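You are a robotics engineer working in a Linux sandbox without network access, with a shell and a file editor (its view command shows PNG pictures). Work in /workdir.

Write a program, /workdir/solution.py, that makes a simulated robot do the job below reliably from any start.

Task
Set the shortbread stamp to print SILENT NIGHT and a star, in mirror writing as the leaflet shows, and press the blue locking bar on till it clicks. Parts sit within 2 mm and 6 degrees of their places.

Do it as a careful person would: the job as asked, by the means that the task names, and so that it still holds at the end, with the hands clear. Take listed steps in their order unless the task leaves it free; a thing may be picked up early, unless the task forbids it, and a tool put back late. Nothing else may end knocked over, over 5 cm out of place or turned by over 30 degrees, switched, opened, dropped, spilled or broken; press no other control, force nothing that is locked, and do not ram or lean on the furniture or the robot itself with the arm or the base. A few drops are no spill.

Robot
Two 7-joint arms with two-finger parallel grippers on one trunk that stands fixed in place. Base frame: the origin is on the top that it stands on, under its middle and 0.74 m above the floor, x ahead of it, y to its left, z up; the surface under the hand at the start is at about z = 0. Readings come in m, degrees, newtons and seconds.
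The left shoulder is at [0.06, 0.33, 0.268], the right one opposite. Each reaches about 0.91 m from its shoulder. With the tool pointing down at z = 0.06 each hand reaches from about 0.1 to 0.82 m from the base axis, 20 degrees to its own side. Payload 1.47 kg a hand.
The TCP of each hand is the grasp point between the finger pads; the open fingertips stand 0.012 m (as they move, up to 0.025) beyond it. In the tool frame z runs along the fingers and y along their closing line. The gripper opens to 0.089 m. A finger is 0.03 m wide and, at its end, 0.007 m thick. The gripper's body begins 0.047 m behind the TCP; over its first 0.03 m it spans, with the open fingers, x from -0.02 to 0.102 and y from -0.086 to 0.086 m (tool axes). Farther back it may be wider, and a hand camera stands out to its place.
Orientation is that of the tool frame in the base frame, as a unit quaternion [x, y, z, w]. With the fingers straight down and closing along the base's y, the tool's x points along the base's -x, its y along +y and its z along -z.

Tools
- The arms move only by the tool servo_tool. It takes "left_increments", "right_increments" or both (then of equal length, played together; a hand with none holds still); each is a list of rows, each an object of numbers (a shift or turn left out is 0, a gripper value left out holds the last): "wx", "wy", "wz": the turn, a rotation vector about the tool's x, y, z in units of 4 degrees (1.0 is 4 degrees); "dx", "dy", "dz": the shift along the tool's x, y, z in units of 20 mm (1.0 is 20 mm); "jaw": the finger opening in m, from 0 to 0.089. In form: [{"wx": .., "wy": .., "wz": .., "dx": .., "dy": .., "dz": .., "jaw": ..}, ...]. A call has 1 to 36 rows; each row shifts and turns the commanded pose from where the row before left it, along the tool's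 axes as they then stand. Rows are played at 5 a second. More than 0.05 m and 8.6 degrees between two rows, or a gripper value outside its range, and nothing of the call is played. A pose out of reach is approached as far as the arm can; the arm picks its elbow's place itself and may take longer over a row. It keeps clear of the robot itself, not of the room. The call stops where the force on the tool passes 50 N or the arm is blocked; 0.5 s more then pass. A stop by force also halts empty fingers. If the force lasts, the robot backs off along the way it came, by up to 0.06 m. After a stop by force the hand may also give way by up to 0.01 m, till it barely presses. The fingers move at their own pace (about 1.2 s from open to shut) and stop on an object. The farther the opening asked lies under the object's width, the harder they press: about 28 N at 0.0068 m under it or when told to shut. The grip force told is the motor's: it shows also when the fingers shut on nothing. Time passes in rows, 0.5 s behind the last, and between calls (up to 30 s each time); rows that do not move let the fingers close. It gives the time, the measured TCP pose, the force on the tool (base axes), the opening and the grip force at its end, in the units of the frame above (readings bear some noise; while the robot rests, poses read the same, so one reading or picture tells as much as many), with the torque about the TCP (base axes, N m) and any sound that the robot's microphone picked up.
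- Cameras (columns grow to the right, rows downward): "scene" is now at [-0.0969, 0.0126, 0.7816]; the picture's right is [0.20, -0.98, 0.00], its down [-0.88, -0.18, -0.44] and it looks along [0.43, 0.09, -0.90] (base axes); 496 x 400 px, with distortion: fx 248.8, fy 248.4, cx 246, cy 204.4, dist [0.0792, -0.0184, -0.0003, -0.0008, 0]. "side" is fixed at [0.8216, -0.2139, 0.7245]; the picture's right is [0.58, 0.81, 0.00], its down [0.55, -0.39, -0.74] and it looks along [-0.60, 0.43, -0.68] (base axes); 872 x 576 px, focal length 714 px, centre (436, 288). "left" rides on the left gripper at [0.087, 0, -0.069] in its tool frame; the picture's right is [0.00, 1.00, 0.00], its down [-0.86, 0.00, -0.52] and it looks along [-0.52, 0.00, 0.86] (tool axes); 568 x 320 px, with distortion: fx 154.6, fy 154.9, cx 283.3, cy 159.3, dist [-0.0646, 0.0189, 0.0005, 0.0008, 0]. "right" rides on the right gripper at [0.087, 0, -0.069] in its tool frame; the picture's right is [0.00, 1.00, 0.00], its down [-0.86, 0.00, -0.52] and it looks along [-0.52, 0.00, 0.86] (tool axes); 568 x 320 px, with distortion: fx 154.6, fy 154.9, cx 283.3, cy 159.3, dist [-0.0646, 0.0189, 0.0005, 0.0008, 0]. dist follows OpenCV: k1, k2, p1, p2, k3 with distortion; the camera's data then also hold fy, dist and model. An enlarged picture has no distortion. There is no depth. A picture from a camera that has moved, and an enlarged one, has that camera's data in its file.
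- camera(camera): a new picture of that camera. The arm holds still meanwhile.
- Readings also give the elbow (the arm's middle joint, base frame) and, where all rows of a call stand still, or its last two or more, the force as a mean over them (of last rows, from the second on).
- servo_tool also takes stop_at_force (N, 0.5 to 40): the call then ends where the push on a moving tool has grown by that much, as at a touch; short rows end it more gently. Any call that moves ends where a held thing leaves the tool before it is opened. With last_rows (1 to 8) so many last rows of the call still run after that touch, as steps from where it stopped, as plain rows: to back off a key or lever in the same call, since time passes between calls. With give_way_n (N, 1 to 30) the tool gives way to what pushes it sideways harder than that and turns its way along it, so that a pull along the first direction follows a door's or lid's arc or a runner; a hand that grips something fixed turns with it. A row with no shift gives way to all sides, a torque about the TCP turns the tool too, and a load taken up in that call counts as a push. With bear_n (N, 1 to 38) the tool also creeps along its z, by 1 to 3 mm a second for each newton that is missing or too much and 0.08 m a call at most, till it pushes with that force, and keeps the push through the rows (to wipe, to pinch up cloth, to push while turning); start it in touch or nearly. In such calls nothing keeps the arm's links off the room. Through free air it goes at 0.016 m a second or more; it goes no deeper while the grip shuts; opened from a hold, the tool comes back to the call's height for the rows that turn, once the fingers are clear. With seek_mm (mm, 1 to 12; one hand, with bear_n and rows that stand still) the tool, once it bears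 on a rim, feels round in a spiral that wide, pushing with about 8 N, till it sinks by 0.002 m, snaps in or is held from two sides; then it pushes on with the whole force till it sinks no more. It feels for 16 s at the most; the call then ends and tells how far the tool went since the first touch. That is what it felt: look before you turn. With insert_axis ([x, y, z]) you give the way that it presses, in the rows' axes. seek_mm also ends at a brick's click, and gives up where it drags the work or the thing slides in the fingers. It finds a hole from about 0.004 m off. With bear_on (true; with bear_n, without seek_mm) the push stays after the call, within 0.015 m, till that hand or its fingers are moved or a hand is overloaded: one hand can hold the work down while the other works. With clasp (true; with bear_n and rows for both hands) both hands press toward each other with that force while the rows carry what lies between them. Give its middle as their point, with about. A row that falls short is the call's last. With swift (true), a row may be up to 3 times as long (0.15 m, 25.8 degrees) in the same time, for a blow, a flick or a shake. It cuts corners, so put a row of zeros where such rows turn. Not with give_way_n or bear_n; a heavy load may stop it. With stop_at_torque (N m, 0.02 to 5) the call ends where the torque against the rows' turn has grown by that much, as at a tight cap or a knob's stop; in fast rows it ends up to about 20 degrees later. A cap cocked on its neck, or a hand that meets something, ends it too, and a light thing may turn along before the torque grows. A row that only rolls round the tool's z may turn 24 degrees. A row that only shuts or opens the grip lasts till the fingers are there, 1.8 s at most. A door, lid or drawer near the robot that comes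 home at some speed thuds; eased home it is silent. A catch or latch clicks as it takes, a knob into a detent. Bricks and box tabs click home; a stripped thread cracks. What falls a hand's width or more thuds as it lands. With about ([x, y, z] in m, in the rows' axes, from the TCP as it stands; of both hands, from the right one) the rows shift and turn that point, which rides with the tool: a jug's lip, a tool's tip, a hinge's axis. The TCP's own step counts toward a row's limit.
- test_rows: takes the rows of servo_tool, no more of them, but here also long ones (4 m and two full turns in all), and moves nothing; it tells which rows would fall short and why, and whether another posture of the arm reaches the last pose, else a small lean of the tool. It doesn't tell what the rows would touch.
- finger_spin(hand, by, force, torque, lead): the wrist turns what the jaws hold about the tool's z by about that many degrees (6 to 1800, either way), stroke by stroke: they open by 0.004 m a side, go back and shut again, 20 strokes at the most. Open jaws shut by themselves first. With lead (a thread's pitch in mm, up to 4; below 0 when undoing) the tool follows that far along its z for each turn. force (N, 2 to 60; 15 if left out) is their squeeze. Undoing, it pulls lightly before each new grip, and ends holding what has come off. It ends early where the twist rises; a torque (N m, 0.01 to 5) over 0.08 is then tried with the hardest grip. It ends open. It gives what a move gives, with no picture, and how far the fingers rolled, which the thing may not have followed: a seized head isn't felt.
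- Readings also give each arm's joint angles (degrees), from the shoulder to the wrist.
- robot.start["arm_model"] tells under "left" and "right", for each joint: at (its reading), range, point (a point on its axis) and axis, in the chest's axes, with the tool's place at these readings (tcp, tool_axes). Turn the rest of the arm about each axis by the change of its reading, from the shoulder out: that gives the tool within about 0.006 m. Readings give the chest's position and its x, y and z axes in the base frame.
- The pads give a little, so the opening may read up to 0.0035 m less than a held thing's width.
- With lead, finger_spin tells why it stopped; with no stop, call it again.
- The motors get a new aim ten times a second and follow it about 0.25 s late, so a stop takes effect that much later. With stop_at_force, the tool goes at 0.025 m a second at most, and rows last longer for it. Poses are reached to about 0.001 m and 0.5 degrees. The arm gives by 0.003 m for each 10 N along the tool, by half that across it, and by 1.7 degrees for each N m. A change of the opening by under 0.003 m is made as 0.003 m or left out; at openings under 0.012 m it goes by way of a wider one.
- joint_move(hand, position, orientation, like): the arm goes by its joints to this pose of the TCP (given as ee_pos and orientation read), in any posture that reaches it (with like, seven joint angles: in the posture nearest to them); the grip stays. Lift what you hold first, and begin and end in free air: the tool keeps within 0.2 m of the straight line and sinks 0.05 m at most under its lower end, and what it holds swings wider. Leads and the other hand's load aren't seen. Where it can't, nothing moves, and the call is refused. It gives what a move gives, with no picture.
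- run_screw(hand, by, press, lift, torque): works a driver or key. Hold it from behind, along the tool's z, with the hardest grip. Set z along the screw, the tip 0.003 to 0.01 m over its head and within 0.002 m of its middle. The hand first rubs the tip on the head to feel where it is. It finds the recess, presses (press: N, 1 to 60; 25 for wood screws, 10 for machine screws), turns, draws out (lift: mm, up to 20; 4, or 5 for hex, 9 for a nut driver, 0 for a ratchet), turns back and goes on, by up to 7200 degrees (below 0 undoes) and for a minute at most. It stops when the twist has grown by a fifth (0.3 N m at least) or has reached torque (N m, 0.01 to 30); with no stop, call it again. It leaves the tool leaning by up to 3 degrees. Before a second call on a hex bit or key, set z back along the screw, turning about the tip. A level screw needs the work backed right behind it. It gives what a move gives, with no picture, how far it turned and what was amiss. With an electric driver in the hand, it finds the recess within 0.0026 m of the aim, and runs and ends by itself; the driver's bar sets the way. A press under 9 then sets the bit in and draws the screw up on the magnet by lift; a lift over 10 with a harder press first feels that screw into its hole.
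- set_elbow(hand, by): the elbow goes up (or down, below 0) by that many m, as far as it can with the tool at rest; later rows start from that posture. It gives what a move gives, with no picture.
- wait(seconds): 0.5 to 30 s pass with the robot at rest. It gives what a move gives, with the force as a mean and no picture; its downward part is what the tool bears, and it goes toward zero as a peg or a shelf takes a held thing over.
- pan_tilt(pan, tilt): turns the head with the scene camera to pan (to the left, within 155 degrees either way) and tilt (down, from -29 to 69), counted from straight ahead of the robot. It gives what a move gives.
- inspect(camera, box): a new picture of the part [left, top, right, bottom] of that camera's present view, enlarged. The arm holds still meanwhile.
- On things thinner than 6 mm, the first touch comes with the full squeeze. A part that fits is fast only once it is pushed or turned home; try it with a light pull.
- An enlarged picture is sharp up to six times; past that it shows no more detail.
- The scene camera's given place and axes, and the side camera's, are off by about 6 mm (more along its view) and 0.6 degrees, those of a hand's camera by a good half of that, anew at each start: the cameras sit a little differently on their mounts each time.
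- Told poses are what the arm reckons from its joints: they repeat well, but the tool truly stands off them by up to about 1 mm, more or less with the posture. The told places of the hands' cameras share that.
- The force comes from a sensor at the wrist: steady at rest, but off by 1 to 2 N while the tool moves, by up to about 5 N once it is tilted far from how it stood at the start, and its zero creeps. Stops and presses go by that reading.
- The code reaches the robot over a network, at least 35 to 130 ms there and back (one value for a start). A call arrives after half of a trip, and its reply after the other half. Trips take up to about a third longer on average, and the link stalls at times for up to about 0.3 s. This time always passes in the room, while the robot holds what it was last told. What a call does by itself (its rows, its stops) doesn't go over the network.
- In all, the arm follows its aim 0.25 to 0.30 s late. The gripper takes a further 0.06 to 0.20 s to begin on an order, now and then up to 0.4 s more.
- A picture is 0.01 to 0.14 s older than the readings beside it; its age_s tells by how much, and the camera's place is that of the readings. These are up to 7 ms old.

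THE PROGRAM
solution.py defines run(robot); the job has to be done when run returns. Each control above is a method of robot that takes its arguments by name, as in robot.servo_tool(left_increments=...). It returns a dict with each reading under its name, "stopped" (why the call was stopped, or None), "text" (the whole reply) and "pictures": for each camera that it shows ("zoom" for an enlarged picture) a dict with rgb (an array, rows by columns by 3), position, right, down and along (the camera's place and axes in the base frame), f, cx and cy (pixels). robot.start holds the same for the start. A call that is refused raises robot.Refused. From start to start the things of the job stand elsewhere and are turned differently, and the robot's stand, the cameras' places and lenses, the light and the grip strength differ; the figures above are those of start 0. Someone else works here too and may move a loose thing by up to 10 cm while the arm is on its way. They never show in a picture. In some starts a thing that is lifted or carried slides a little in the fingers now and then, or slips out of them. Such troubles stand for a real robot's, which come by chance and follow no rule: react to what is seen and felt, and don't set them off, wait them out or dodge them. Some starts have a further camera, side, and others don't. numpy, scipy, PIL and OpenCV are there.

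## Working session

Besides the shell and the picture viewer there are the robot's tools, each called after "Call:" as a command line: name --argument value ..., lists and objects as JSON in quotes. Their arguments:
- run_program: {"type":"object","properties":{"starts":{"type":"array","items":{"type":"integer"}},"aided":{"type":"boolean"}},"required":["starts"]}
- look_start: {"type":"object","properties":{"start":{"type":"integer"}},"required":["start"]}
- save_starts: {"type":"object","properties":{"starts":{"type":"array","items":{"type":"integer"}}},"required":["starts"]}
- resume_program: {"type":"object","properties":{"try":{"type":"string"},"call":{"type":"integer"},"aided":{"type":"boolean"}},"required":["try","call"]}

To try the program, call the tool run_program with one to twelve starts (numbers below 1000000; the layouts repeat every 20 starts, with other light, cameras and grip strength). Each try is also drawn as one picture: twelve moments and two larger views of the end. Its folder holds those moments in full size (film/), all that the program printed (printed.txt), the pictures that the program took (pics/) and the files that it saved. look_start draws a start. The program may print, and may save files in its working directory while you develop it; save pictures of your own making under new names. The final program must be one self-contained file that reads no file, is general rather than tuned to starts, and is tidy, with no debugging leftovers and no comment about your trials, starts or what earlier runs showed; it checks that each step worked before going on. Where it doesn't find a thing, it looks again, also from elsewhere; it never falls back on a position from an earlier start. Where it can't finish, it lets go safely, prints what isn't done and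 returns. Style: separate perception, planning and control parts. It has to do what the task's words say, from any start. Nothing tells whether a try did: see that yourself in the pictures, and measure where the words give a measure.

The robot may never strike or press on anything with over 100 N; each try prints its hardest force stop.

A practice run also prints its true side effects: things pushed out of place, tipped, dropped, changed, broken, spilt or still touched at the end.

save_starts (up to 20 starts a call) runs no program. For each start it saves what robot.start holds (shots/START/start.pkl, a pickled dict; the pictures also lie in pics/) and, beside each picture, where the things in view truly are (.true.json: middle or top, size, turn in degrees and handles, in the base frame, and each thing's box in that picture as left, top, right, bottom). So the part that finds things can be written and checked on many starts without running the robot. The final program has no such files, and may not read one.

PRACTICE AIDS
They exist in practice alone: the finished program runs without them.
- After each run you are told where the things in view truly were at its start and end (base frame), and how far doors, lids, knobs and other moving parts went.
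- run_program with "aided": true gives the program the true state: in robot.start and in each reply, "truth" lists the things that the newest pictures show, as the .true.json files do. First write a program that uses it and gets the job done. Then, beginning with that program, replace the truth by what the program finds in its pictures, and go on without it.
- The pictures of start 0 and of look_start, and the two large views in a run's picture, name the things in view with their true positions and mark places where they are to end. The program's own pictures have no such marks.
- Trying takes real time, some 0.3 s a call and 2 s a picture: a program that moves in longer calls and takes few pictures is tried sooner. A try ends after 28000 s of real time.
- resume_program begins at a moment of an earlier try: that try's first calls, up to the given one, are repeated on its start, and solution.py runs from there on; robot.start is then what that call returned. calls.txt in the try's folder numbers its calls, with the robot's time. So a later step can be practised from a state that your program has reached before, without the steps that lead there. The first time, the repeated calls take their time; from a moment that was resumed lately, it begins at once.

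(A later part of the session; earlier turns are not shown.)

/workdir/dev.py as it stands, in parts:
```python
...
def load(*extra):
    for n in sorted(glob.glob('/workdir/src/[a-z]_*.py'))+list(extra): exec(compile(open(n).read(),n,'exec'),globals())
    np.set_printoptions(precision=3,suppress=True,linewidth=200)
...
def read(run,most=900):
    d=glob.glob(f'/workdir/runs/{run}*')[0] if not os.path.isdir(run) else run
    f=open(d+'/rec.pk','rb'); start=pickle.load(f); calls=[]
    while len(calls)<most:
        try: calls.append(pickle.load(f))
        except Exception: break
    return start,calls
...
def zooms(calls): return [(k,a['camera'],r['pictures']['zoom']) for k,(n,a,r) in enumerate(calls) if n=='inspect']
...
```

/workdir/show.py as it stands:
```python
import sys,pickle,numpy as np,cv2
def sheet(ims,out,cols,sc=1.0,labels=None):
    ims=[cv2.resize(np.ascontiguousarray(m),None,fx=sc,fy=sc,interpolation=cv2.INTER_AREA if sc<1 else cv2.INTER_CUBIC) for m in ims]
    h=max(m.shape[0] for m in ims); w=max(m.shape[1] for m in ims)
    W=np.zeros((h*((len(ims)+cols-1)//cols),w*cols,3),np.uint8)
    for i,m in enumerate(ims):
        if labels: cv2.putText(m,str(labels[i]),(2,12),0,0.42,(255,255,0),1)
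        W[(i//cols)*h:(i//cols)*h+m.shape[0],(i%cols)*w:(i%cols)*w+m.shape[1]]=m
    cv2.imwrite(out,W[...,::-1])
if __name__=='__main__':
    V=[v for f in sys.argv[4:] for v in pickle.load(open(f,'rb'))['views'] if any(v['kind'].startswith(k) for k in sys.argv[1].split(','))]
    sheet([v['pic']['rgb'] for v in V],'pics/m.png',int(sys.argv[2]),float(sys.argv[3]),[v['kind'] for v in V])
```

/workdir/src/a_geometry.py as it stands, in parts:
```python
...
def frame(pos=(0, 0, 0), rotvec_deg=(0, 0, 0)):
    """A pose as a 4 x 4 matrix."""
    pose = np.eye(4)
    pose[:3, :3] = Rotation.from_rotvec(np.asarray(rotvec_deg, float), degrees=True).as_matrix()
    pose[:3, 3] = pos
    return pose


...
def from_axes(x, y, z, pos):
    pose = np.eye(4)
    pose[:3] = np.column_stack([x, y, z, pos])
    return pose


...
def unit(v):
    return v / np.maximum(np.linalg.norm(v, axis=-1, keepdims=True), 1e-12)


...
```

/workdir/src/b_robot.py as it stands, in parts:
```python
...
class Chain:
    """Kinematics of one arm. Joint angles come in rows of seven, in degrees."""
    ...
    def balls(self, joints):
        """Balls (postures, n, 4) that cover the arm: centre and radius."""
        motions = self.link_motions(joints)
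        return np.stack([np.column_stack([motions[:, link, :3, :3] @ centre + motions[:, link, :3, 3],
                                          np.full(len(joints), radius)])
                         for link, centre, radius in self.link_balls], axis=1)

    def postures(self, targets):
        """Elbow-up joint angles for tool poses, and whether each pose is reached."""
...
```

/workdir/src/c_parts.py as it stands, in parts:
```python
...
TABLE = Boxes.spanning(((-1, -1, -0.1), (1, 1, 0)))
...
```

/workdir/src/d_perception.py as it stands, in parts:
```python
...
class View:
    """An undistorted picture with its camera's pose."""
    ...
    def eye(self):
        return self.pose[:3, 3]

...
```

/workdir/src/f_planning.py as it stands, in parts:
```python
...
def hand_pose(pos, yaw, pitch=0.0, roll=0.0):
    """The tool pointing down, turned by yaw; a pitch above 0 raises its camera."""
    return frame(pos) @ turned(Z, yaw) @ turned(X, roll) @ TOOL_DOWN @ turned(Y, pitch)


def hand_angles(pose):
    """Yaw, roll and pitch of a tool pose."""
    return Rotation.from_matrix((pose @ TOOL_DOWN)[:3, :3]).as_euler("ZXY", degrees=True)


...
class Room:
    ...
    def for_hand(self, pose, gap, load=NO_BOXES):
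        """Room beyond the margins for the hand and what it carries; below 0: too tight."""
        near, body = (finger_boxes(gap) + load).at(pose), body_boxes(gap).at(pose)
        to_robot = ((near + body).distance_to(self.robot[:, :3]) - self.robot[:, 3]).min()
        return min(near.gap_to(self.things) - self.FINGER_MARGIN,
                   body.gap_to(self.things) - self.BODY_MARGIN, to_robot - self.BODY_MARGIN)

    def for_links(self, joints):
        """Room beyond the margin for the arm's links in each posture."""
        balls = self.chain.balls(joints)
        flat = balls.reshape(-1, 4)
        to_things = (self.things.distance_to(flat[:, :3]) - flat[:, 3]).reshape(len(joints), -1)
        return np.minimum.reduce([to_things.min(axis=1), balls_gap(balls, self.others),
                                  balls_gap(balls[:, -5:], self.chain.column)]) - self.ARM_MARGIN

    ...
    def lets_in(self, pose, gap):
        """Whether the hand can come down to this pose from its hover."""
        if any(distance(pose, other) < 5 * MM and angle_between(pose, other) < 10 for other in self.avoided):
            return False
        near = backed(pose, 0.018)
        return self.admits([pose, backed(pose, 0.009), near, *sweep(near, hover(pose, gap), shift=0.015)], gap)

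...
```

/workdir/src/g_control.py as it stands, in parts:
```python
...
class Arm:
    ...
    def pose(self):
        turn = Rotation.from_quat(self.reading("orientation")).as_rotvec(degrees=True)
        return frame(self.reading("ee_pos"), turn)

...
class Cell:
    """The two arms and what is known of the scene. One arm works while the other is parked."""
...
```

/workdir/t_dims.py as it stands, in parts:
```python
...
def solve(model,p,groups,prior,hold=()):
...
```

Call:
run_program --starts '[18,8]'

```text
start 18: the program ran to its end; ended at 18 s after 12 calls; force stops 0; side effects: none; picture: runs/015_start18/film.png
truly, at the start (base frame, m): stamp plate middle [0.224, -0.057, 0.024], turned 151.0 degrees; letter s tile middle [0.388, -0.312, 0.021], turned 175.0 degrees; letter i tile middle [0.393, 0.18, 0.021], turned -126.0 degrees; letter l tile middle [0.316, 0.223, 0.021], turned -8.0 degrees; letter e tile middle [0.31, 0.137, 0.021], turned -78.0 degrees; letter n tile middle [0.262, -0.252, 0.021], turned -129.0 degrees; letter t tile middle [0.422, 0.12, 0.021], turned -62.0 degrees; letter n tile middle [0.331, -0.34, 0.021], turned 9.0 degrees; letter i tile middle [0.326, 0.181, 0.021], turned -69.0 degrees; letter g tile middle [0.433, -0.216, 0.021], turned 64.0 degrees; letter h tile middle [0.208, 0.1, 0.021], turned 131.0 degrees; letter t tile middle [0.183, 0.212, 0.021], turned -169.0 degrees; star tile middle [0.205, -0.361, 0.021], turned -27.0 degrees; locking bar middle [0.4, -0.05, 0.025], turned -90.0 degrees; shortbread stamp leaflet middle [0.567, 0.02, 0.133], turned -90.0 degrees; letter y tile middle [0.272, -0.306, 0.021], turned -10.0 degrees
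truly, at the end (base frame, m): stamp plate middle [0.224, -0.057, 0.024], turned 151.0 degrees; letter s tile middle [0.388, -0.312, 0.021], turned 175.0 degrees; letter i tile middle [0.393, 0.18, 0.021], turned -126.0 degrees; letter l tile middle [0.316, 0.223, 0.021], turned -8.0 degrees; letter e tile middle [0.31, 0.137, 0.021], turned -78.0 degrees; letter n tile middle [0.262, -0.252, 0.021], turned -129.0 degrees; letter t tile middle [0.422, 0.12, 0.021], turned -62.0 degrees; letter n tile middle [0.331, -0.34, 0.021], turned 9.0 degrees; letter i tile middle [0.326, 0.181, 0.021], turned -69.0 degrees; letter g tile middle [0.433, -0.216, 0.021], turned 64.0 degrees; letter h tile middle [0.208, 0.1, 0.021], turned 131.0 degrees; letter t tile middle [0.183, 0.212, 0.021], turned -169.0 degrees; star tile middle [0.205, -0.361, 0.021], turned -27.0 degrees; locking bar middle [0.4, -0.05, 0.025], turned -90.0 degrees; letter y tile middle [0.272, -0.306, 0.021], turned -10.0 degrees; letter o tile middle [0.272, -0.19, 0.021], turned -172.0 degrees
wall 20 cpu 1

start 8: the program ran to its end; ended at 20 s after 12 calls; force stops 0; side effects: none; picture: runs/015_start8/film.png
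truly, at the start (base frame, m): stamp plate middle [0.265, 0.1, 0.024], turned -90.0 degrees; letter s tile middle [0.213, -0.196, 0.021], turned -179.0 degrees; letter i tile middle [0.183, 0.246, 0.021], turned 9.0 degrees; letter l tile middle [0.262, 0.354, 0.021], turned 133.0 degrees; letter e tile middle [0.417, 0.242, 0.021], turned 125.0 degrees; letter n tile middle [0.167, -0.015, 0.021], turned -155.0 degrees; letter t tile middle [0.412, 0.293, 0.021], turned -106.0 degrees; letter n tile middle [0.169, -0.097, 0.021], turned 111.0 degrees; letter i tile middle [0.318, 0.429, 0.021], turned 153.0 degrees; letter g tile middle [0.295, -0.099, 0.021], turned 40.0 degrees; letter h tile middle [0.175, 0.368, 0.021], turned 25.0 degrees; letter t tile middle [0.24, 0.449, 0.021], turned -18.0 degrees; star tile middle [0.32, -0.148, 0.021], turned -14.0 degrees; locking bar middle [0.4, 0.1, 0.025], turned -90.0 degrees; letter j tile middle [0.334, -0.04, 0.021], turned -175.0 degrees; letter o tile middle [0.272, -0.04, 0.021], turned -172.0 degrees
truly, at the end (base frame, m): stamp plate middle [0.265, 0.1, 0.024], turned -90.0 degrees; letter s tile middle [0.213, -0.196, 0.021], turned -179.0 degrees; letter i tile middle [0.183, 0.246, 0.021], turned 9.0 degrees; letter l tile middle [0.262, 0.354, 0.021], turned 133.0 degrees; letter e tile middle [0.417, 0.242, 0.021], turned 125.0 degrees; letter n tile middle [0.167, -0.015, 0.021], turned -155.0 degrees; letter t tile middle [0.412, 0.293, 0.021], turned -106.0 degrees; letter n tile middle [0.169, -0.097, 0.021], turned 111.0 degrees; letter i tile middle [0.318, 0.429, 0.021], turned 153.0 degrees; letter g tile middle [0.295, -0.099, 0.021], turned 40.0 degrees; letter h tile middle [0.175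, 0.368, 0.021], turned 25.0 degrees; letter t tile middle [0.24, 0.449, 0.021], turned -18.0 degrees; star tile middle [0.32, -0.148, 0.021], turned -14.0 degrees; locking bar middle [0.4, 0.1, 0.025], turned -90.0 degrees; letter y tile middle [0.272, -0.156, 0.021], turned -10.0 degrees
wall 23 cpu 1
```

```bash
cd /workdir; cat > t.py <<'EOF'
import dev; dev.load(); from dev import *
ims=[]
for run in ('015_start18','015_start8'):
    s,c=read(run)
    for k,cam,p in zooms(c):
        ims.append(p['rgb']); print(p['rgb'].shape,p['position'],p['along'],p['f'],p['cx'],p['cy'])
sheet(ims,'pics/m.png',4,0.75)
EOF
python3 t.py
```

```text
(394, 496, 3) [-0.063 -0.     0.839] [ 0.906 -0.002 -0.424] 246.6 245.6 200.8
(394, 496, 3) [-0.067 -0.     0.89 ] [ 0.996 -0.002  0.086] 246.6 245.6 200.8
(394, 496, 3) [-0.079  0.057  0.857] [ 0.791  0.555 -0.257] 246.6 245.6 200.8
(394, 496, 3) [-0.079 -0.057  0.857] [ 0.793 -0.552 -0.257] 246.6 245.6 200.8
(394, 496, 3) [-0.062 -0.     0.839] [ 0.907  0.    -0.421] 251.1 245.7 200.9
(394, 496, 3) [-0.067 -0.     0.89 ] [ 0.996 -0.     0.087] 251.1 245.7 200.9
(394, 496, 3) [-0.079  0.057  0.856] [ 0.79   0.555 -0.26 ] 251.1 245.7 200.9
(394, 496, 3) [-0.079 -0.057  0.856] [ 0.791 -0.554 -0.26 ] 251.1 245.7 200.9
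```

View /workdir/pics/m.png

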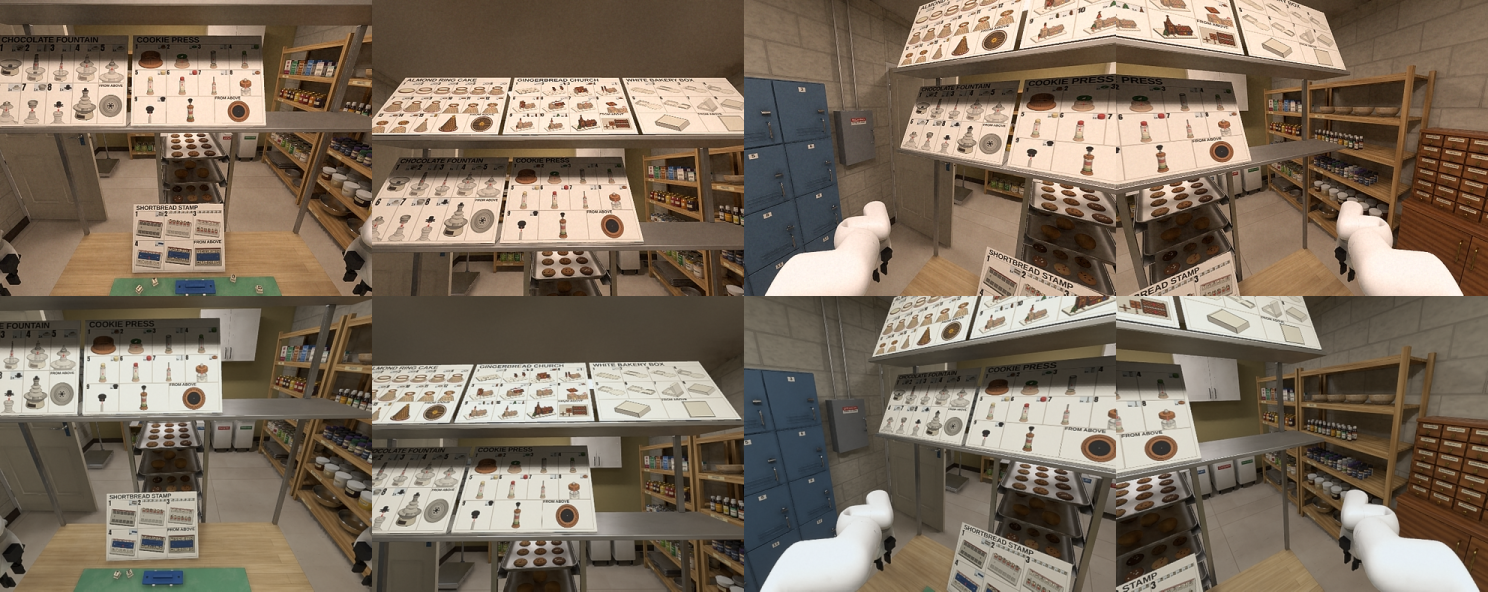

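```bash
cd /workdir; cat > t.py <<'EOF'
import dev; dev.load(); from dev import *
for run in ('015_start18','015_start8'):
    s,c=read(run)
    V=[View(p) for k,cam,p in zooms(c)]
    sift=cv2.SIFT_create(contrastThreshold=0.02)
    F=[sift.detectAndCompute(cv2.resize(cv2.cvtColor(v.rgb.astype('u1'),cv2.COLOR_RGB2GRAY),None,fx=2,fy=2,interpolation=cv2.INTER_CUBIC),None) for v in V]
    out=[]
    for i,j in ((0,2),(0,3),(2,3),(0,1)):
        m=cv2.BFMatcher().knnMatch(F[i][1],F[j][1],k=2)
        for a,b in m:
            if a.distance<0.65*b.distance:
                A=np.zeros((3,3));B=np.zeros(3);R=[]
                for v,pt in ((V[i],F[i][0][a.queryIdx].pt),(V[j],F[j][0][a.trainIdx].pt)):
                    d=unit(v.pose[:3,:3]@np.r_[((np.array(pt)+.5)/2-.5-v.centre)/v.f,1]); M=np.eye(3)-np.outer(d,d); A+=M;B+=M@v.eye; R.append((M,v.eye))
                P=np.linalg.solve(A,B); e=np.linalg.norm(R[0][0]@(P-R[0][1]))
                if e<0.004 and 0.2<P[0]<1.0: out.append((*P,i*10+j))
    out=np.array(out)
    for z in np.arange(0,1.2,0.05):
        o=out[(out[:,2]>=z)&(out[:,2]<z+.05)]
        if len(o)>2: print(run,'z %.2f n%d x %.3f (%.3f..%.3f) y %.2f..%.2f'%(z,len(o),np.median(o[:,0]),*np.percentile(o[:,0],[15,85]),o[:,1].min(),o[:,1].max()))
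sheet([v.rgb.astype('u1') for v in V[:1]]+[View(zooms(read('015_start18')[1])[0][2]).rgb.astype('u1')],'pics/m.png',2,1.8)
EOF
python3 t.py
```

```text
015_start18 z 0.10 n8 x 0.792 (0.762..0.973) y -0.20..0.20
015_start18 z 0.15 n5 x 0.518 (0.514..0.545) y 0.17..0.21
015_start18 z 0.20 n11 x 0.565 (0.558..0.600) y -0.20..0.22
015_start18 z 0.25 n19 x 0.586 (0.575..0.781) y -0.49..0.21
015_start18 z 0.30 n5 x 0.870 (0.611..0.909) y -0.27..0.48
015_start18 z 0.35 n16 x 0.877 (0.845..0.943) y -0.24..0.11
015_start18 z 0.40 n11 x 0.834 (0.787..0.932) y -0.11..0.15
015_start18 z 0.65 n81 x 0.532 (0.507..0.565) y -0.24..0.51
015_start18 z 0.70 n180 x 0.560 (0.536..0.592) y -0.23..0.57
015_start18 z 0.75 n151 x 0.595 (0.578..0.612) y -0.26..0.53
015_start18 z 0.80 n164 x 0.624 (0.608..0.647) y -0.27..0.57
015_start18 z 0.85 n60 x 0.659 (0.638..0.676) y -0.20..0.54
015_start18 z 0.90 n62 x 0.676 (0.659..0.704) y -0.09..0.53
015_start18 z 0.95 n5 x 0.738 (0.715..0.759) y -0.30..0.56
015_start8 z 0.10 n7 x 0.680 (0.652..0.694) y 0.01..0.27
015_start8 z 0.15 n11 x 0.707 (0.689..0.711) y 0.06..0.59
015_start8 z 0.20 n5 x 0.697 (0.695..0.700) y 0.11..0.30
015_start8 z 0.35 n3 x 0.959 (0.937..0.959) y 0.11..0.21
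015_start8 z 0.40 n10 x 0.907 (0.874..0.963) y 0.02..0.26
015_start8 z 0.45 n3 x 0.782 (0.781..0.787) y -0.06..0.20
015_start8 z 0.65 n12 x 0.515 (0.499..0.526) y -0.18..0.36
015_start8 z 0.70 n54 x 0.527 (0.511..0.539) y -0.64..0.54
015_start8 z 0.75 n118 x 0.547 (0.536..0.560) y -0.07..0.54
015_start8 z 0.80 n114 x 0.574 (0.562..0.587) y -0.30..0.55
015_start8 z 0.85 n77 x 0.593 (0.579..0.613) y -0.10..0.54
015_start8 z 0.90 n82 x 0.628 (0.612..0.644) y -0.08..0.50
015_start8 z 0.95 n4 x 0.646 (0.635..0.649) y -0.11..0.19
```

View /workdir/pics/m.png

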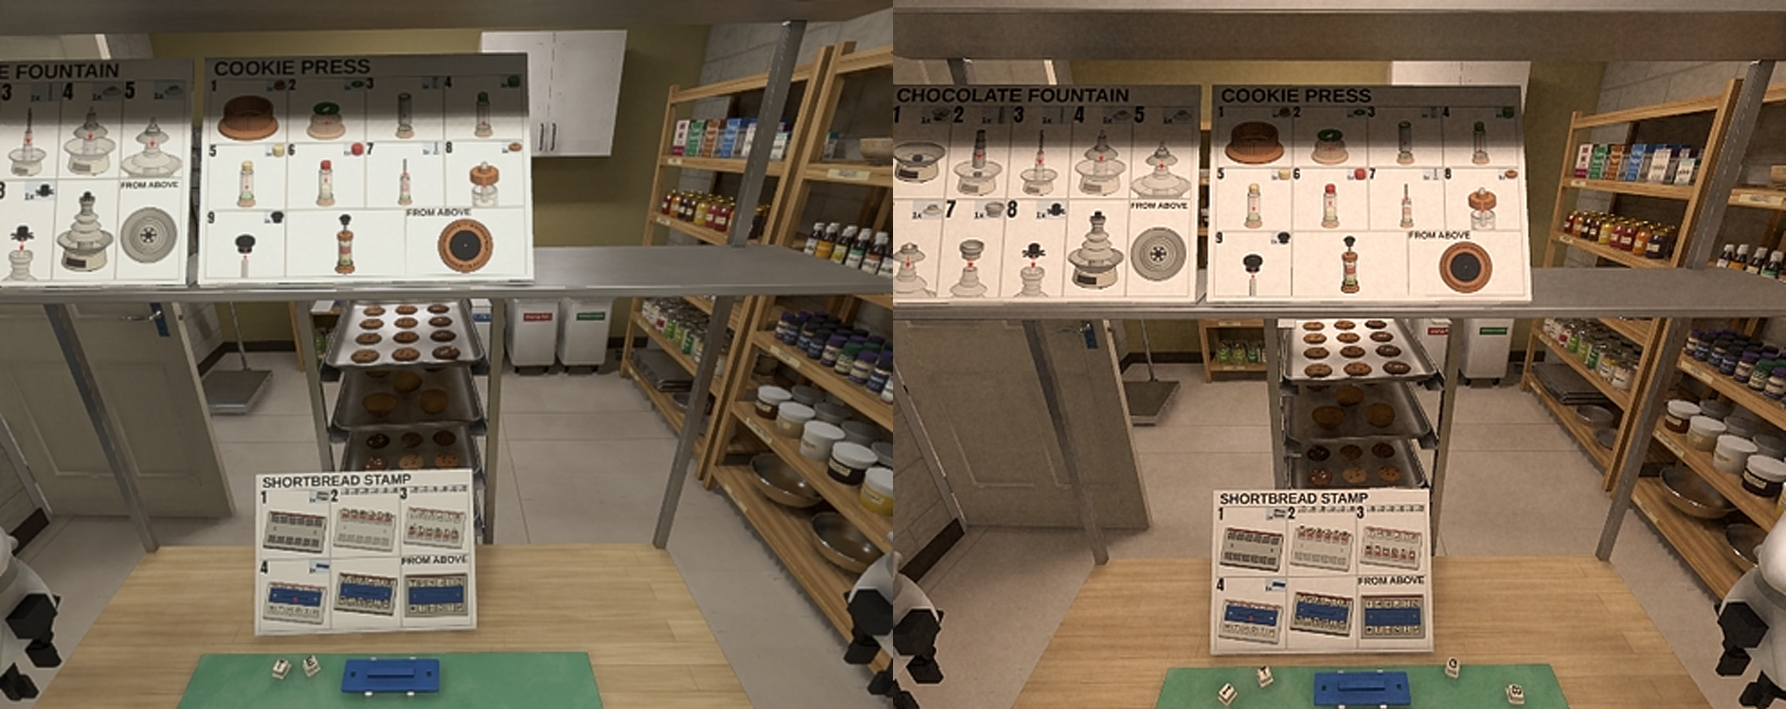

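```bash
cd /workdir; cat > t.py <<'EOF'
import dev; dev.load(); from dev import *
ims=[]
for k in range(20):
    s=pickle.load(open(f'shots/{k}/start.pkl','rb')); p=s['pictures']['scene']
    x,y=np.meshgrid(np.arange(1.0,-0.3,-0.005),np.arange(0.9,-0.9,-0.005),indexing='ij')
    P=np.dstack([x,y,0*x]).reshape(-1,3); R=np.column_stack([p[q] for q in('right','down','along')])
    C=(P-p['position'])@R
    K=np.array([[p['f'],0,p['cx']],[0,p.get('fy',p['f']),p['cy']],[0,0,1]])
    px=cv2.projectPoints(C,np.zeros(3),np.zeros(3),K,np.array(p.get('dist',[0]*5),float))[0].reshape(*x.shape,2).astype('f4')
    im=cv2.remap(p['rgb'],px,None,cv2.INTER_LINEAR)
    for xx in (0.8,0.7,0.45): cv2.line(im,(0,int((1-xx)/.005)),(400,int((1-xx)/.005)),(255,0,0),1)
    ims.append(im)
    chest=from_axes(*np.array(s["chest axes"],float),s["chest position"]); o=[]
    for h in('left','right'):
        b=Chain(s['arm_model'][h],chest).balls(np.array([s[h+'_joint angles']]))[0]; b=b[b[:,2]+b[:,3]>0.6]
        o.append((b[:,0]+b[:,3]).max())
    print(k,np.round(o,3),end='; ')
sheet(ims,'pics/m.png',5,1,list(range(20)))
EOF
python3 t.py
```

```text
0 [0.414 0.434]; 1 [0.425 0.284]; 2 [0.415 0.263]; 3 [0.435 0.292]; 4 [0.426 0.336]; 5 [0.302 0.399]; 6 [0.428 0.403]; 7 [0.424 0.216]; 8 [0.413 0.433]; 9 [0.537 0.509]; 10 [0.386 0.33 ]; 11 [0.327 0.296]; 12 [0.445 0.395]; 13 [0.405 0.508]; 14 [0.322 0.335]; 15 [0.423 0.424]; 16 [0.339 0.462]; 17 [0.291 0.334]; 18 [0.301 0.412]; 19 [0.319 0.302]; 
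```

View /workdir/pics/m.png

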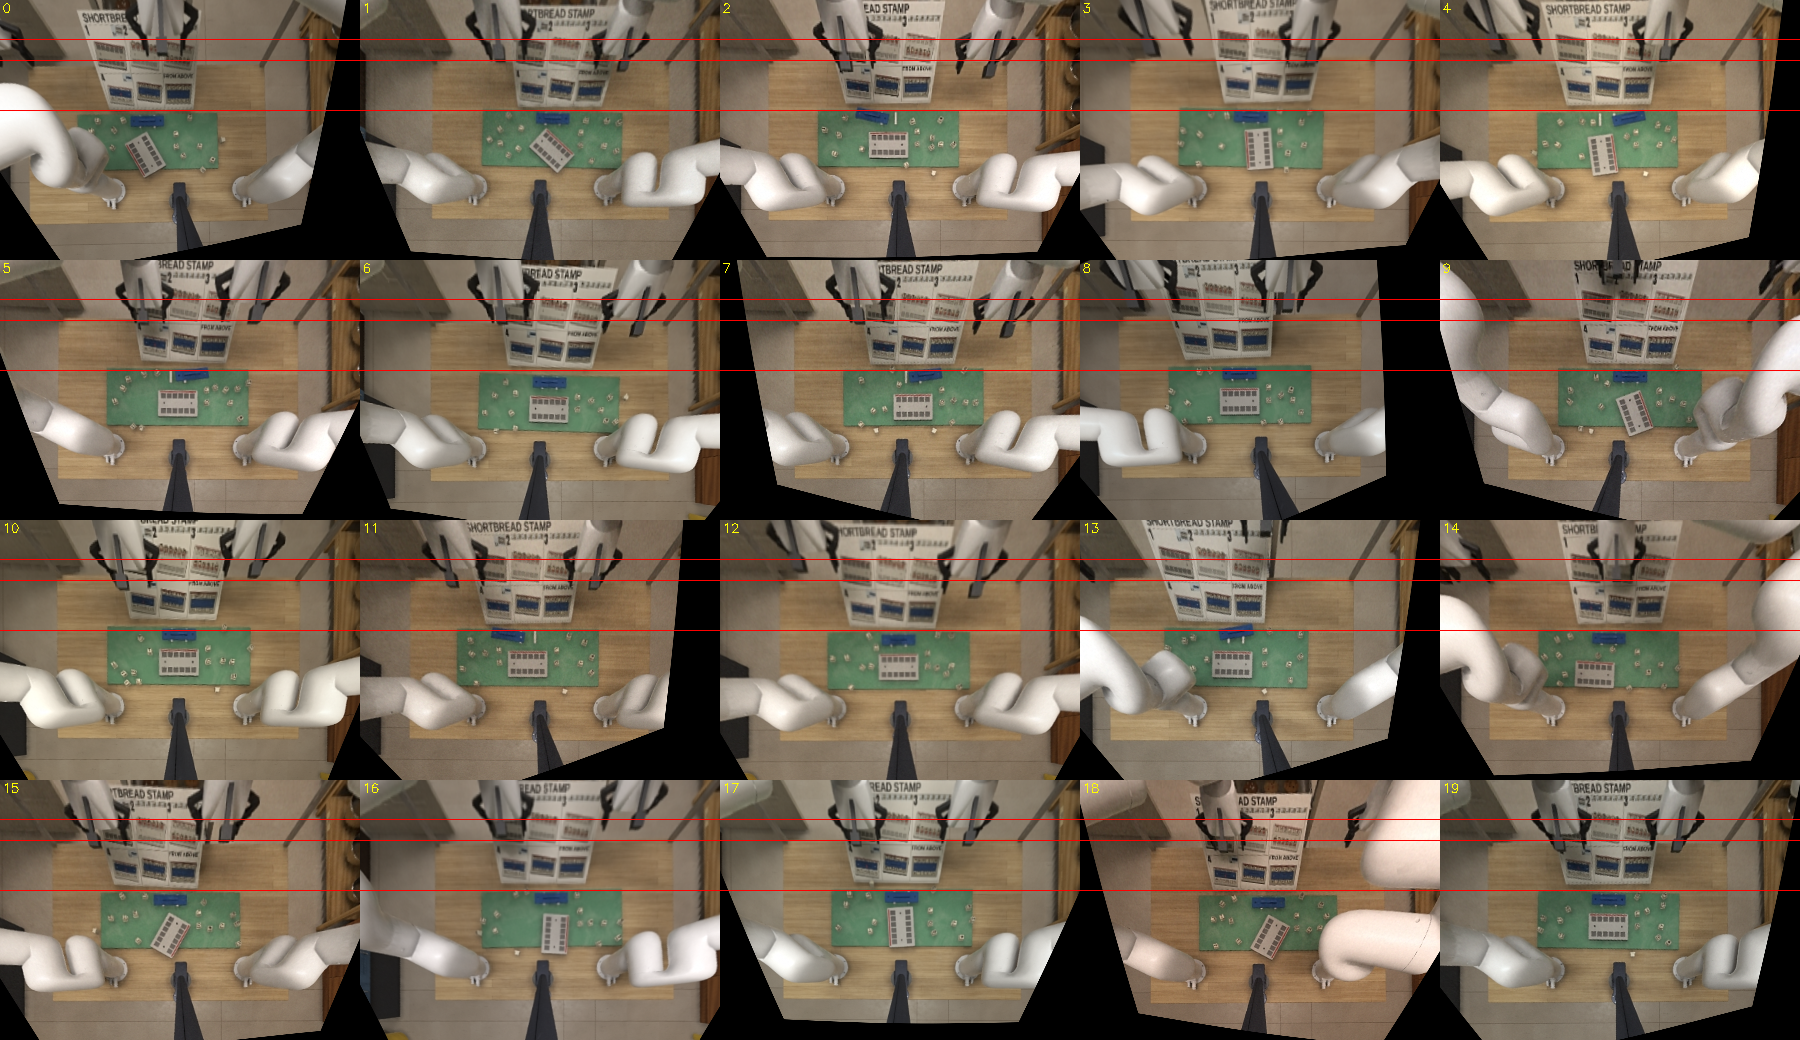

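```bash
cd /workdir; cat > t.py <<'EOF'
import dev; dev.load(); from dev import *
class R: pass
r=R(); r.start=pickle.load(open('shots/0/start.pkl','rb'))
cell=Cell(r); L=cell.arms[1]
print(L.chain.limits)
room=cell.room(L,TABLE)
print('left arm: count of 8 yaws that let in; rows x, cols y')
ys=np.arange(-0.55,0.56,0.05)
print('     ',' '.join('%3d'%(y*100+.5*np.sign(y)) for y in ys))
for x in np.arange(0.45,0.10,-0.03):
    print('%.2f '%x,' '.join('%3d'%sum(room.lets_in(hand_pose((x,y,0.043),yaw),0.029) for yaw in range(0,360,45)) for y in ys))
for rad in (0.26,0.24,0.22,0.2,0.18,0.16,0.14,0.12):
    P=[hand_pose((0.06+rad,0.33,z),0) for z in (0.043,0.06,0.11)]
    j,ok=L.chain.postures(P); print(rad,np.round(j[:,[1,3,5]]).tolist(),ok,np.round(room.for_links(j)*1e3),np.round([room.for_hand(p,0.029)*1e3 for p in P]))
EOF
python3 t.py
```

```text
[[-175.  175.]
 [-116.  118.]
 [-175.  175.]
 [  -3.  181.]
 [-175.  175.]
 [ -95.  178.]
 [-175.  175.]]
left arm: count of 8 yaws that let in; rows x, cols y
      -55 -50 -45 -40 -35 -30 -25 -20 -15 -10  -5   0   5  10  15  20  25  30  35  40  45  50  55
0.45    0   0   0   0   0   0   7   7   7   7   7   7   7   7   8   8   7   7   7   7   8   8   8
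0.42    0   0   0   0   0   7   7   7   7   7   7   7   7   7   8   8   7   7   7   7   8   8   7
0.39    0   0   0   0   0   8   8   7   7   7   7   7   7   7   8   8   7   7   7   7   8   8   7
0.36    0   0   0   0   0   8   8   8   7   7   7   7   7   7   7   8   7   7   7   7   8   8   7
0.33    0   0   0   0   0   8   8   8   8   7   7   7   7   7   7   8   8   7   7   7   8   7   7
0.30    0   0   0   0   8   8   8   8   8   8   7   7   7   7   7   8   8   7   7   8   8   7   7
0.27    0   0   0   0   0   7   8   8   8   8   8   7   7   7   7   7   0   0   0   0   8   7   7
0.24    0   0   0   0   0   0   6   8   8   8   8   8   7   7   7   0   0   0   0   0   0   7   7
0.21    0   0   0   0   0   0   4   7   8   8   8   8   8   7   7   0   0   0   0   0   0   0   7
0.18    0   0   0   0   0   0   0   6   7   8   8   8   8   8   0   0   0   0   0   0   0   0   8
0.15    0   0   0   0   0   0   0   0   5   7   6   7   7   8   0   0   0   0   0   0   0   0   8
0.12    0   0   0   0   0   0   0   0   5   6   0   5   5   6   0   0   0   0   0   0   0   0   8
0.26 [[-17.0, 171.0, 26.0], [-22.0, 171.0, 31.0], [-33.0, 167.0, 45.0]] [False False False] [54. 56. 72.] [17. 34. 44.]
0.24 [[-22.0, 175.0, 27.0], [-27.0, 174.0, 33.0], [-39.0, 171.0, 48.0]] [False False False] [34. 37. 55.] [17. 34. 44.]
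0.22 [[-28.0, 177.0, 29.0], [-33.0, 177.0, 35.0], [-45.0, 174.0, 51.0]] [False False False] [23. 23. 38.] [17. 34. 27.]
0.2 [[-36.0, 177.0, 34.0], [-42.0, 177.0, 40.0], [-53.0, 177.0, 56.0]] [False False False] [23. 23. 23.] [17. 17.  7.]
0.18 [[-51.0, 177.0, 43.0], [-55.0, 177.0, 49.0], [-62.0, 177.0, 62.0]] [False False False] [23. 23. 23.] [ -0.  -3. -13.]
0.16 [[-86.0, 177.0, 70.0], [-78.0, 177.0, 67.0], [-74.0, 177.0, 71.0]] [False False False] [23. 23. 23.] [-19. -23. -33.]
0.14 [[-112.0, 177.0, 98.0], [-112.0, 177.0, 97.0], [-88.0, 177.0, 82.0]] [False False False] [-7. -5. 23.] [-36. -43. -53.]
0.12 [[-112.0, 177.0, 104.0], [-112.0, 177.0, 103.0], [-104.0, 177.0, 96.0]] [False False False] [-20. -18.  -3.] [-48. -63. -73.]
```

```bash
cd /workdir; Q=direct_move,track_held,track_tile,feel_in,track_plate timeout 500 python3 trace.py 014_start0 0 200 2>&1 | head -50
```

```text
 16   31s fit_mount n4 rms 0.14
 33   56s fit_mount n4 rms 0.10
 40   63s find_bar (401 150 17.2 | h90 t1)
 40   63s find_tiles *EGHIJLNOTTY doubtful [(158, -117), (303, -215), (171, 419), (144, 178)] clutter 3
 44   76s study_tile [144. 178.  22.] -> None
 46   81s study_tile [144. 178.  22.] -> None
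 53   96s study_tile [ 159. -118.   22.] -> S (161 -121 8.2 | h-46 t30)
 53   96s _go left FAILED from (159 -120 121 | y90 r0 p-0) j7 -12 to (280 530 250 | y-90 r0 p-0)
 55  101s _go left FAILED from (159 -120 121 | y90 r0 p-0) j7 -12 to (280 530 250 | y-90 r0 p-0)
 57  103s study_tile [ 303. -215.   22.] -> None (302 -213 11.7 | h-79 t99)
 57  103s _go left FAILED from (159 -120 121 | y90 r0 p-0) j7 -12 to (280 530 250 | y-90 r0 p-0)
 57  103s _go right FAILED from (331 -215 117 | y180 r0 p-15) j7 16 to (358 314 85 | y138 r-0 p0)
 57  103s >>> Trouble: the right arm found no way to its work.
 58  109s _go left FAILED from (159 -120 121 | y90 r0 p-0) j7 -12 to (280 530 250 | y-90 r0 p-0)
 58  109s _go left FAILED from (159 -120 121 | y90 r0 p-0) j7 -12
 58  109s _go left FAILED from (159 -120 121 | y90 r0 p-0) j7 -12 to (280 530 250 | y-90 r0 p-0)
 58  109s _go right FAILED from (280 -530 250 | y90 r0 p-0) j7 48
 77  124s find_bar (401 153 14.6 | h90 t2)
 77  124s find_tiles *EGHIJLNOTTY doubtful [(170, 419), (158, -118), (303, -216)] clutter 4
 81  142s study_tile [ 303. -217.   22.] -> None (302 -213 11.7 | h-81 t99)
 85  152s study_tile [ 159. -118.   22.] -> S (160 -120 8.2 | h-46 t30)
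121  202s feel_toward r short 5.2 stopped in row 6 (righ
144  240s feel_toward r short 5.4 stopped in row 8 (righ
148  246s turning_move S (160 -120 8.2 | h-46 t30) pick (148 -114 39 | y-136 r22 p22) w18 down (217 -96 42 | y-150 r0 p-0) tile (210 -100 10.0 | h-60 t0)
181  290s turning_move I (403 393 10.0 | h83 t0) pick (404 401 42 | y-97 r0 p0) w19 down (300 388 42 | y-90 r0 p-0) tile (300 380 10.0 | h90 t0)
198  313s turning_move I (300 380 10.0 | h90 t0) pick (300 388 42 | y90 r-0 p0) w19 down (300 388 42 | y90 r0 p-0) tile (300 380 10.0 | h90 t0)
diverged end
```

```bash
cd /workdir; Q=direct_move timeout 560 python3 trace.py 014_start17 2>&1 | cut -c1-190 | head -150
```

```text
 16   33s fit_mount n4 rms 0.24
 32   56s fit_mount n4 rms 0.14
 39   63s find_bar (401 -1 11.9 | h90 t2)
 39   63s find_tiles *HIIJLNOSTTY doubtful [(289, -345), (434, -156), (463, 144)] clutter 3
 46   84s study_tile [463. 145.  22.] -> None (461 146 12.8 | h85 t101)
 53   98s track_tile N (348 -328 10.0 | h5 t0) [0.8 1.8 0.1]
 60  106s track_held [ 0.1 -0.6 -0.3 -0.   0.6 -0.1]
 64  112s feel_in r True [ 0.4  0.5 -0.2] gap 18.9
 69  117s track_tile S (227 -161 10.0 | h25 t0) [ 0.7  1.4 -0.6]
 76  124s track_held [ 0.  -0.6 -0.1  0.   0.7 -0. ]
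 80  129s feel_toward r short 9.2 stopped in row 3 (righ
 84  143s feel_in r False [0.8 0.2 7.8] gap 18.9
 86  144s track_held [ 1.   0.1 -8.6  0.   0.1  0. ]
 90  150s feel_in r True [-0.5 -0.3 -1.1] gap 18.9
 96  158s track_tile I (415 253 10.0 | h93 t0) [ 1.3 -0.2  0.2]
103  165s track_held [ 1.2 -0.1  0.3  0.   2.1  0. ]
107  170s feel_toward l short 7.2 stopped in row 4 (left
108  174s feel_in l True [0.3 0.5 0.5] gap 18.9
113  179s track_tile T (407 161 10.0 | h-163 t0) [-1.2 -1.  -0.9]
120  189s track_held [ 0.9 -0.7 -0.1  0.  -1.5 -0. ]
124  194s feel_toward l short 7.1 stopped in row 4 (left
125  197s feel_in l True [-0.   0.3  0.4] gap 18.9
130  202s track_tile L (278 131 10.0 | h-116 t0) [-0.6  0.4  0.4]
137  211s track_held [ 0.6 -0.1 -0.  -0.   0.1 -0.1]
141  216s feel_toward l short 8.2 stopped in row 4 (left
142  220s feel_in l True [0.5 0.7 1.7] gap 18.9
145  222s turning_move None (461 146 12.8 | h85 t101) pick (465 146 30 | y-5 r0 p-4) w22 down (295 150 40 | y-0 r0 p-4) tile (290 150 22.8 | h90 t101)
148  230s track_tile None (461 146 12.8 | h85 t101) [ 0.1 -0.   0. ]
162  248s study_tile [300. 150.  21.] -> None (291 149 22.9 | h91 t101)
162  248s turning_move None (291 149 22.9 | h91 t101) pick (317 149 43 | y-179 r-0 p-11) w18 down (286 142 48 | y-150 r0 p60) tile (296 148 16.0 | h120 t30)
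165  253s track_tile None (291 149 22.9 | h91 t101) [ 0.8  0.1 -0.1]
172  260s swing_to l REFUSED from (317 150 160 | y-178 r-0 p-11) to (264 129 98 | y-150 r0 p60)
173  260s swing_to l REFUSED from (317 150 160 | y-178 r-0 p-11) to (264 129 160 | y-150 r0 p60)
175  261s swing_to l REFUSED from (317 150 160 | y-178 r-0 p-11) to (264 129 160 | y-150 r0 p60)
178  263s swing_to l REFUSED from (310 120 160 | y180 r0 p-0) to (264 129 160 | y-150 r0 p60)
181  266s swing_to l REFUSED from (310 320 160 | y180 r0 p-0) to (264 129 160 | y-150 r0 p60)
183  268s swing_to l REFUSED from (317 150 280 | y-178 r-0 p-11) to (264 129 98 | y-150 r0 p60)
184  268s swing_to l REFUSED from (317 150 280 | y-178 r-0 p-11) to (264 129 280 | y-150 r0 p60)
186  270s swing_to l REFUSED from (317 150 280 | y-178 r-0 p-11) to (264 129 280 | y-150 r0 p60)
189  272s swing_to l REFUSED from (310 120 280 | y180 r0 p-0) to (264 129 280 | y-150 r0 p60)
192  274s swing_to l REFUSED from (310 320 280 | y180 r0 p-0) to (264 129 280 | y-150 r0 p60)
192  274s _go left FAILED from (310 320 280 | y180 r0 p-0) j7 2 to (264 129 98 | y-150 r0 p60)
192  274s >>> Trouble: the left arm found no way to its work.
215  296s find_bar None
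215  296s find_tiles *HIJOTY doubtful [(300, 149), (289, -345), (434, -156)] clutter 3
224  320s study_tile [301. 150.  22.] -> None (291 150 22.9 | h91 t101)
224  320s turning_move None (291 150 22.9 | h91 t101) pick (317 150 43 | y-179 r0 p-11) w18 down (314 158 48 | y30 r0 p60) tile (304 153 16.0 | h-60 t30)
226  327s track_tile None (291 150 22.9 | h91 t101) [ 0.5  0.2 -0.1]
235  342s feel_toward l short 4.4 stopped in row 8 (left
241  349s track_tile E (310 154 10.0 | h120 t0) [-0.1 -0.3  0. ]
247  357s >>> Trouble: the left arm did not get through: stopped (left hand): the held thing left the tool; the commanded pose is now the measured one.
266  373s find_bar (400 -2 14.9 | h90 t2)
266  373s find_tiles *EHIJOTY doubtful [(288, -344), (433, -155)] clutter 2
272  388s track_tile E (291 109 10.0 | h77 t0) [-0.2  0.3 -0. ]
279  396s track_held [ 1.3 -0.1 -0.4 -0.1 -0.7 -0.1]
283  403s feel_in r True [ 0.6  0.7 -0.6] gap 18.9
288  408s track_tile G (436 -156 10.0 | h-135 t0) [-0.3 -0.6  0.2]
295  417s track_held [ 0.4 -0.5 -0.1 -0.  -1.4  0.1]
299  422s feel_toward r short 6.5 stopped in row 6 (righ
300  425s feel_in r True [-0.   0.2 -0.2] gap 18.9
305  430s track_tile N (290 -346 10.0 | h69 t0) [ 0.4  0.7 -0.1]
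312  438s track_held [-0.4  0.4 -2.9 -0.   2.4 -0. ]
316  444s feel_in r True [ 0.5 -0.  -1.3] gap 18.9
322  454s track_tile I (364 269 10.0 | h80 t0) None
322  454s >>> Trouble: a tile is not where it was.
340  466s find_bar (401 -1 11.5 | h90 t2)
340  466s find_tiles *HIJOTY doubtful [] clutter 3
343  478s track_tile I (327 315 10.0 | h83 t0) [1.3 0.4 0.3]
350  486s track_held [ 0.3  0.1 -1.   0.   0.  -0.1]
354  492s feel_toward l short 5.3 stopped in row 6 (left
355  496s feel_in l True [ 0.3 -0.1 -1.3] gap 18.9
360  502s track_tile T (234 152 10.0 | h97 t0) [-0.3 -0.8 -0. ]
367  510s track_held [-0.4 -0.3 -0.1 -0.  -8.6  0. ]
371  514s feel_toward l short 9.2 stopped in row 3 (left
375  528s feel_in l True [1.4 0.1 1.2] gap 18.9
378  531s track_plate s0.76 n155 [ 0.1 -0.2  0.7]
378  531s is_seated T NO
378  531s >>> Trouble: tile T is not seen to sit in its pocket.
381  538s track_plate s0.73 n438 [ 0.9 -0.2  0.1]
381  538s is_seated N NO
381  538s is_seated I NO
381  538s is_seated T NO
381  538s is_seated T NO
381  538s is_seated L NO
381  538s is_seated I NO
381  538s is_seated E NO
381  538s is_seated G NO
384  543s track_plate s0.96 n418 [ 2.5  0.9 -0. ]
399  554s find_bar None
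399  554s find_tiles *HJOY doubtful [] clutter 3
399  554s turning_move * (202 -293 10.0 | h-94 t0) pick (217 -294 45 | y176 r0 p-15) w18 down (320 -310 49 | y180 r0 p-5) tile (312 -310 12.1 | h-90 t10)
401  567s track_tile * (202 -293 10.0 | h-94 t0) [-1.6  0.6  0.4]
415  585s track_tile * (311 -311 10.0 | h-91 t0) [ 0.  -0.3  0.1]
422  593s track_held [ 0.  -0.1 -2.3  0.  -0.2 -0. ]
426  599s feel_in r True [ 0.2  0.3 -1. ] gap 18.9
429  602s turning_move H (252 310 10.0 | h46 t0) pick (254 312 45 | y46 r-0 p15) w19 down (301 312 45 | y60 r0 p15) tile (300 310 10.0 | h60 t0)
432  611s track_tile H (252 310 10.0 | h46 t0) [-0.   0.8  0.6]
446  629s track_tile H (301 310 10.0 | h60 t0) [0.1 0.2 0.1]
453  638s track_held [ 0.7 -0.5 -0.2  0.  -0.7  0. ]
457  644s feel_in l True [-0.1  0.3  0.1] gap 18.9
460  647s is_seated H NO
460  647s >>> Trouble: tile H is not seen to sit in its pocket.
478  664s find_bar (400 -2 14.3 | h90 t1)
478  664s find_tiles JOY doubtful [] clutter 2
484  678s track_bar s0.87 n197 (400 -2 14.3 | h90 t1) [ 0.6  0.7  3.2  2.2 -0.   0. ]
491  686s track_held [ 0.7  0.6 -0.9 -0.  -0.1 -0.2]
495  693s feel_in r True [0.6 0.2 0.6] gap 12.0
500  705s >>> Trouble: the right arm did not get through: it fell short.
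503  712s >>> The stamp is set and its bar has clicked home.
```

```bash
cd /workdir; cat > t.py <<'EOF'
import dev; dev.load(); from dev import *
s,c=read('014_start17')
def H(T): return '(%.1f %.1f %.1f | y%.1f r%.1f p%.1f)'%(*T[:3,3]*1e3,*hand_angles(T))
def pose(r,h): return frame(r[h+'_ee_pos'],Rotation.from_quat(r[h+'_orientation']).as_rotvec(degrees=True))
for k in (171,172,174,177):
    print(k,c[k][0],np.round(c[k][1].get('like',[])),c[k][2] if isinstance(c[k][2],str) else '')
for k in range(492,503):
    n,a,r=c[k]; print(k,n,{x:(len(y) if isinstance(y,list) else y) for x,y in a.items()},H(pose(r,'right')),r['right_ft_force'],r['right_finger_gap'],r['stopped'],np.round(r['right_joint angles']))
print(c[499][2]['text'][650:])
print(c[499][1])
EOF
python3 t.py
```

```text
171 joint_move [ 83.   0.   0. 155. -57.  72. 156.] it found no way there; nothing moved
172 joint_move [ 84. -12.   0. 155. -53.  79. 146.] it found no way there; nothing moved
174 joint_move [ 84. -12.   0. 155. -53.  79. 146.] it found no way there; nothing moved
177 joint_move [ 84. -12.   0. 155. -53.  79. 146.] it found no way there; nothing moved
492 servo_tool {'right_increments': 3} (256.7 1.4 76.7 | y4.2 r-0.2 p-0.1) [0.2, 0.3, -0.5] 0.012 None [  51.   -0.    9.  146.   -0.   35. -125.]
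493 servo_tool {'right_increments': 2} (257.9 1.5 71.5 | y4.2 r-0.1 p-0.1) [0.3, 0.2, -0.3] 0.012 None [  51.    1.    8.  146.   -0.   34. -125.]
494 servo_tool {'right_increments': 18, 'stop_at_force': 2} (257.8 1.8 57.3 | y4.2 r-0.2 p-0.1) [0.3, 0.5, -0.4] 0.012 stopped in row 16 (right hand): the force on the tool changed by as much as was asked; the commanded pose now lies on the row's line, as far along as the tool got [  51.    3.    9.  146.   -1.   31. -124.]
495 servo_tool {'right_increments': 12, 'bear_n': 12} (258.4 2.5 56.7 | y4.1 r0.1 p-0.0) [-1.5, -3.6, 13.6] 0.012 None [  50.    3.    9.  146.   -1.   31. -124.]
496 servo_tool {'right_increments': 12, 'bear_n': 17} (258.5 2.6 56.7 | y4.1 r0.2 p-0.0) [-2.2, -4.9, 16.2] 0.012 None [  50.    3.    9.  146.   -1.   31. -124.]
497 servo_tool {'right_increments': 12, 'bear_n': 22} (258.3 2.5 55.7 | y4.1 r0.2 p-0.0) [-3.4, -6.8, 21.1] 0.012 None [  50.    3.    9.  146.   -1.   30. -124.]
498 servo_tool {'right_increments': 1} (258.3 2.4 55.6 | y4.1 r0.2 p-0.0) [0.3, 0.3, 0.1] 0.024 None [  50.    3.    9.  146.   -1.   30. -124.]
499 servo_tool {'right_increments': 4} (256.9 1.6 75.5 | y4.1 r0.2 p-0.0) [0.4, 0.2, 0.1] 0.024 None [  50.   -0.    9.  146.    0.   34. -125.]
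500 servo_tool {'right_increments': 5} (257.1 1.4 105.6 | y4.1 r0.2 p-0.0) [0.2, 0.1, 0.0] 0.024 None [  50.   -5.    9.  144.    1.   40. -126.]
501 joint_move {'hand': 'right', 'position': 3, 'like': 7, 'orientation': 4} (280.0 -530.3 250.1 | y90.2 r-0.1 p-0.1) [0.4, 0.4, 0.1] 0.024 None [-41. -36.  -1. 145.  -0.  71.  48.]
502 servo_tool {'right_increments': 1} (280.3 -530.2 250.0 | y90.0 r0.0 p0.0) [0.4, 0.4, 0.3] 0.0291 None [-41. -36.  -1. 145.  -0.  71.  48.]
l's z of: [300.0, -50.0]
chest position: [0.0001, 0.0001, 0.2679]
chest axes: [[1.0, 0.0, 0.0], [0.0, 1.0, 0.0], [0.0, 0.0, 1.0]]
head pan, tilt: [-0.7, 62.1]
{'right_increments': [{'dx': 0.0, 'dy': 0.0, 'dz': -0.45000000000000007, 'wx': 1.1802792393861144e-15, 'wy': -3.389420309520733e-15, 'wz': -2.475512054443525e-16}, {'dx': 0.0, 'dy': 0.0, 'dz': -0.449999999999999, 'wx': 6.211971131304614e-18, 'wy': -1.9412876012784578e-19, 'wz': 1.410352184285924e-16}, {'dx': 2.7755575615628914e-15, 'dy': 1.734723475976807e-16, 'dz': -0.6000000000000005, 'wx': 6.211971131304614e-18, 'wy': -1.9412876012784578e-19, 'wz': 1.410352184285924e-16}, {'dx': 2.7755575615628914e-15, 'dy': 1.734723475976807e-16, 'dz': 0.0, 'wx': 6.211971131304614e-18, 'wy': -1.9412876012784578e-19, 'wz': 1.410352184285924e-16}]}
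```

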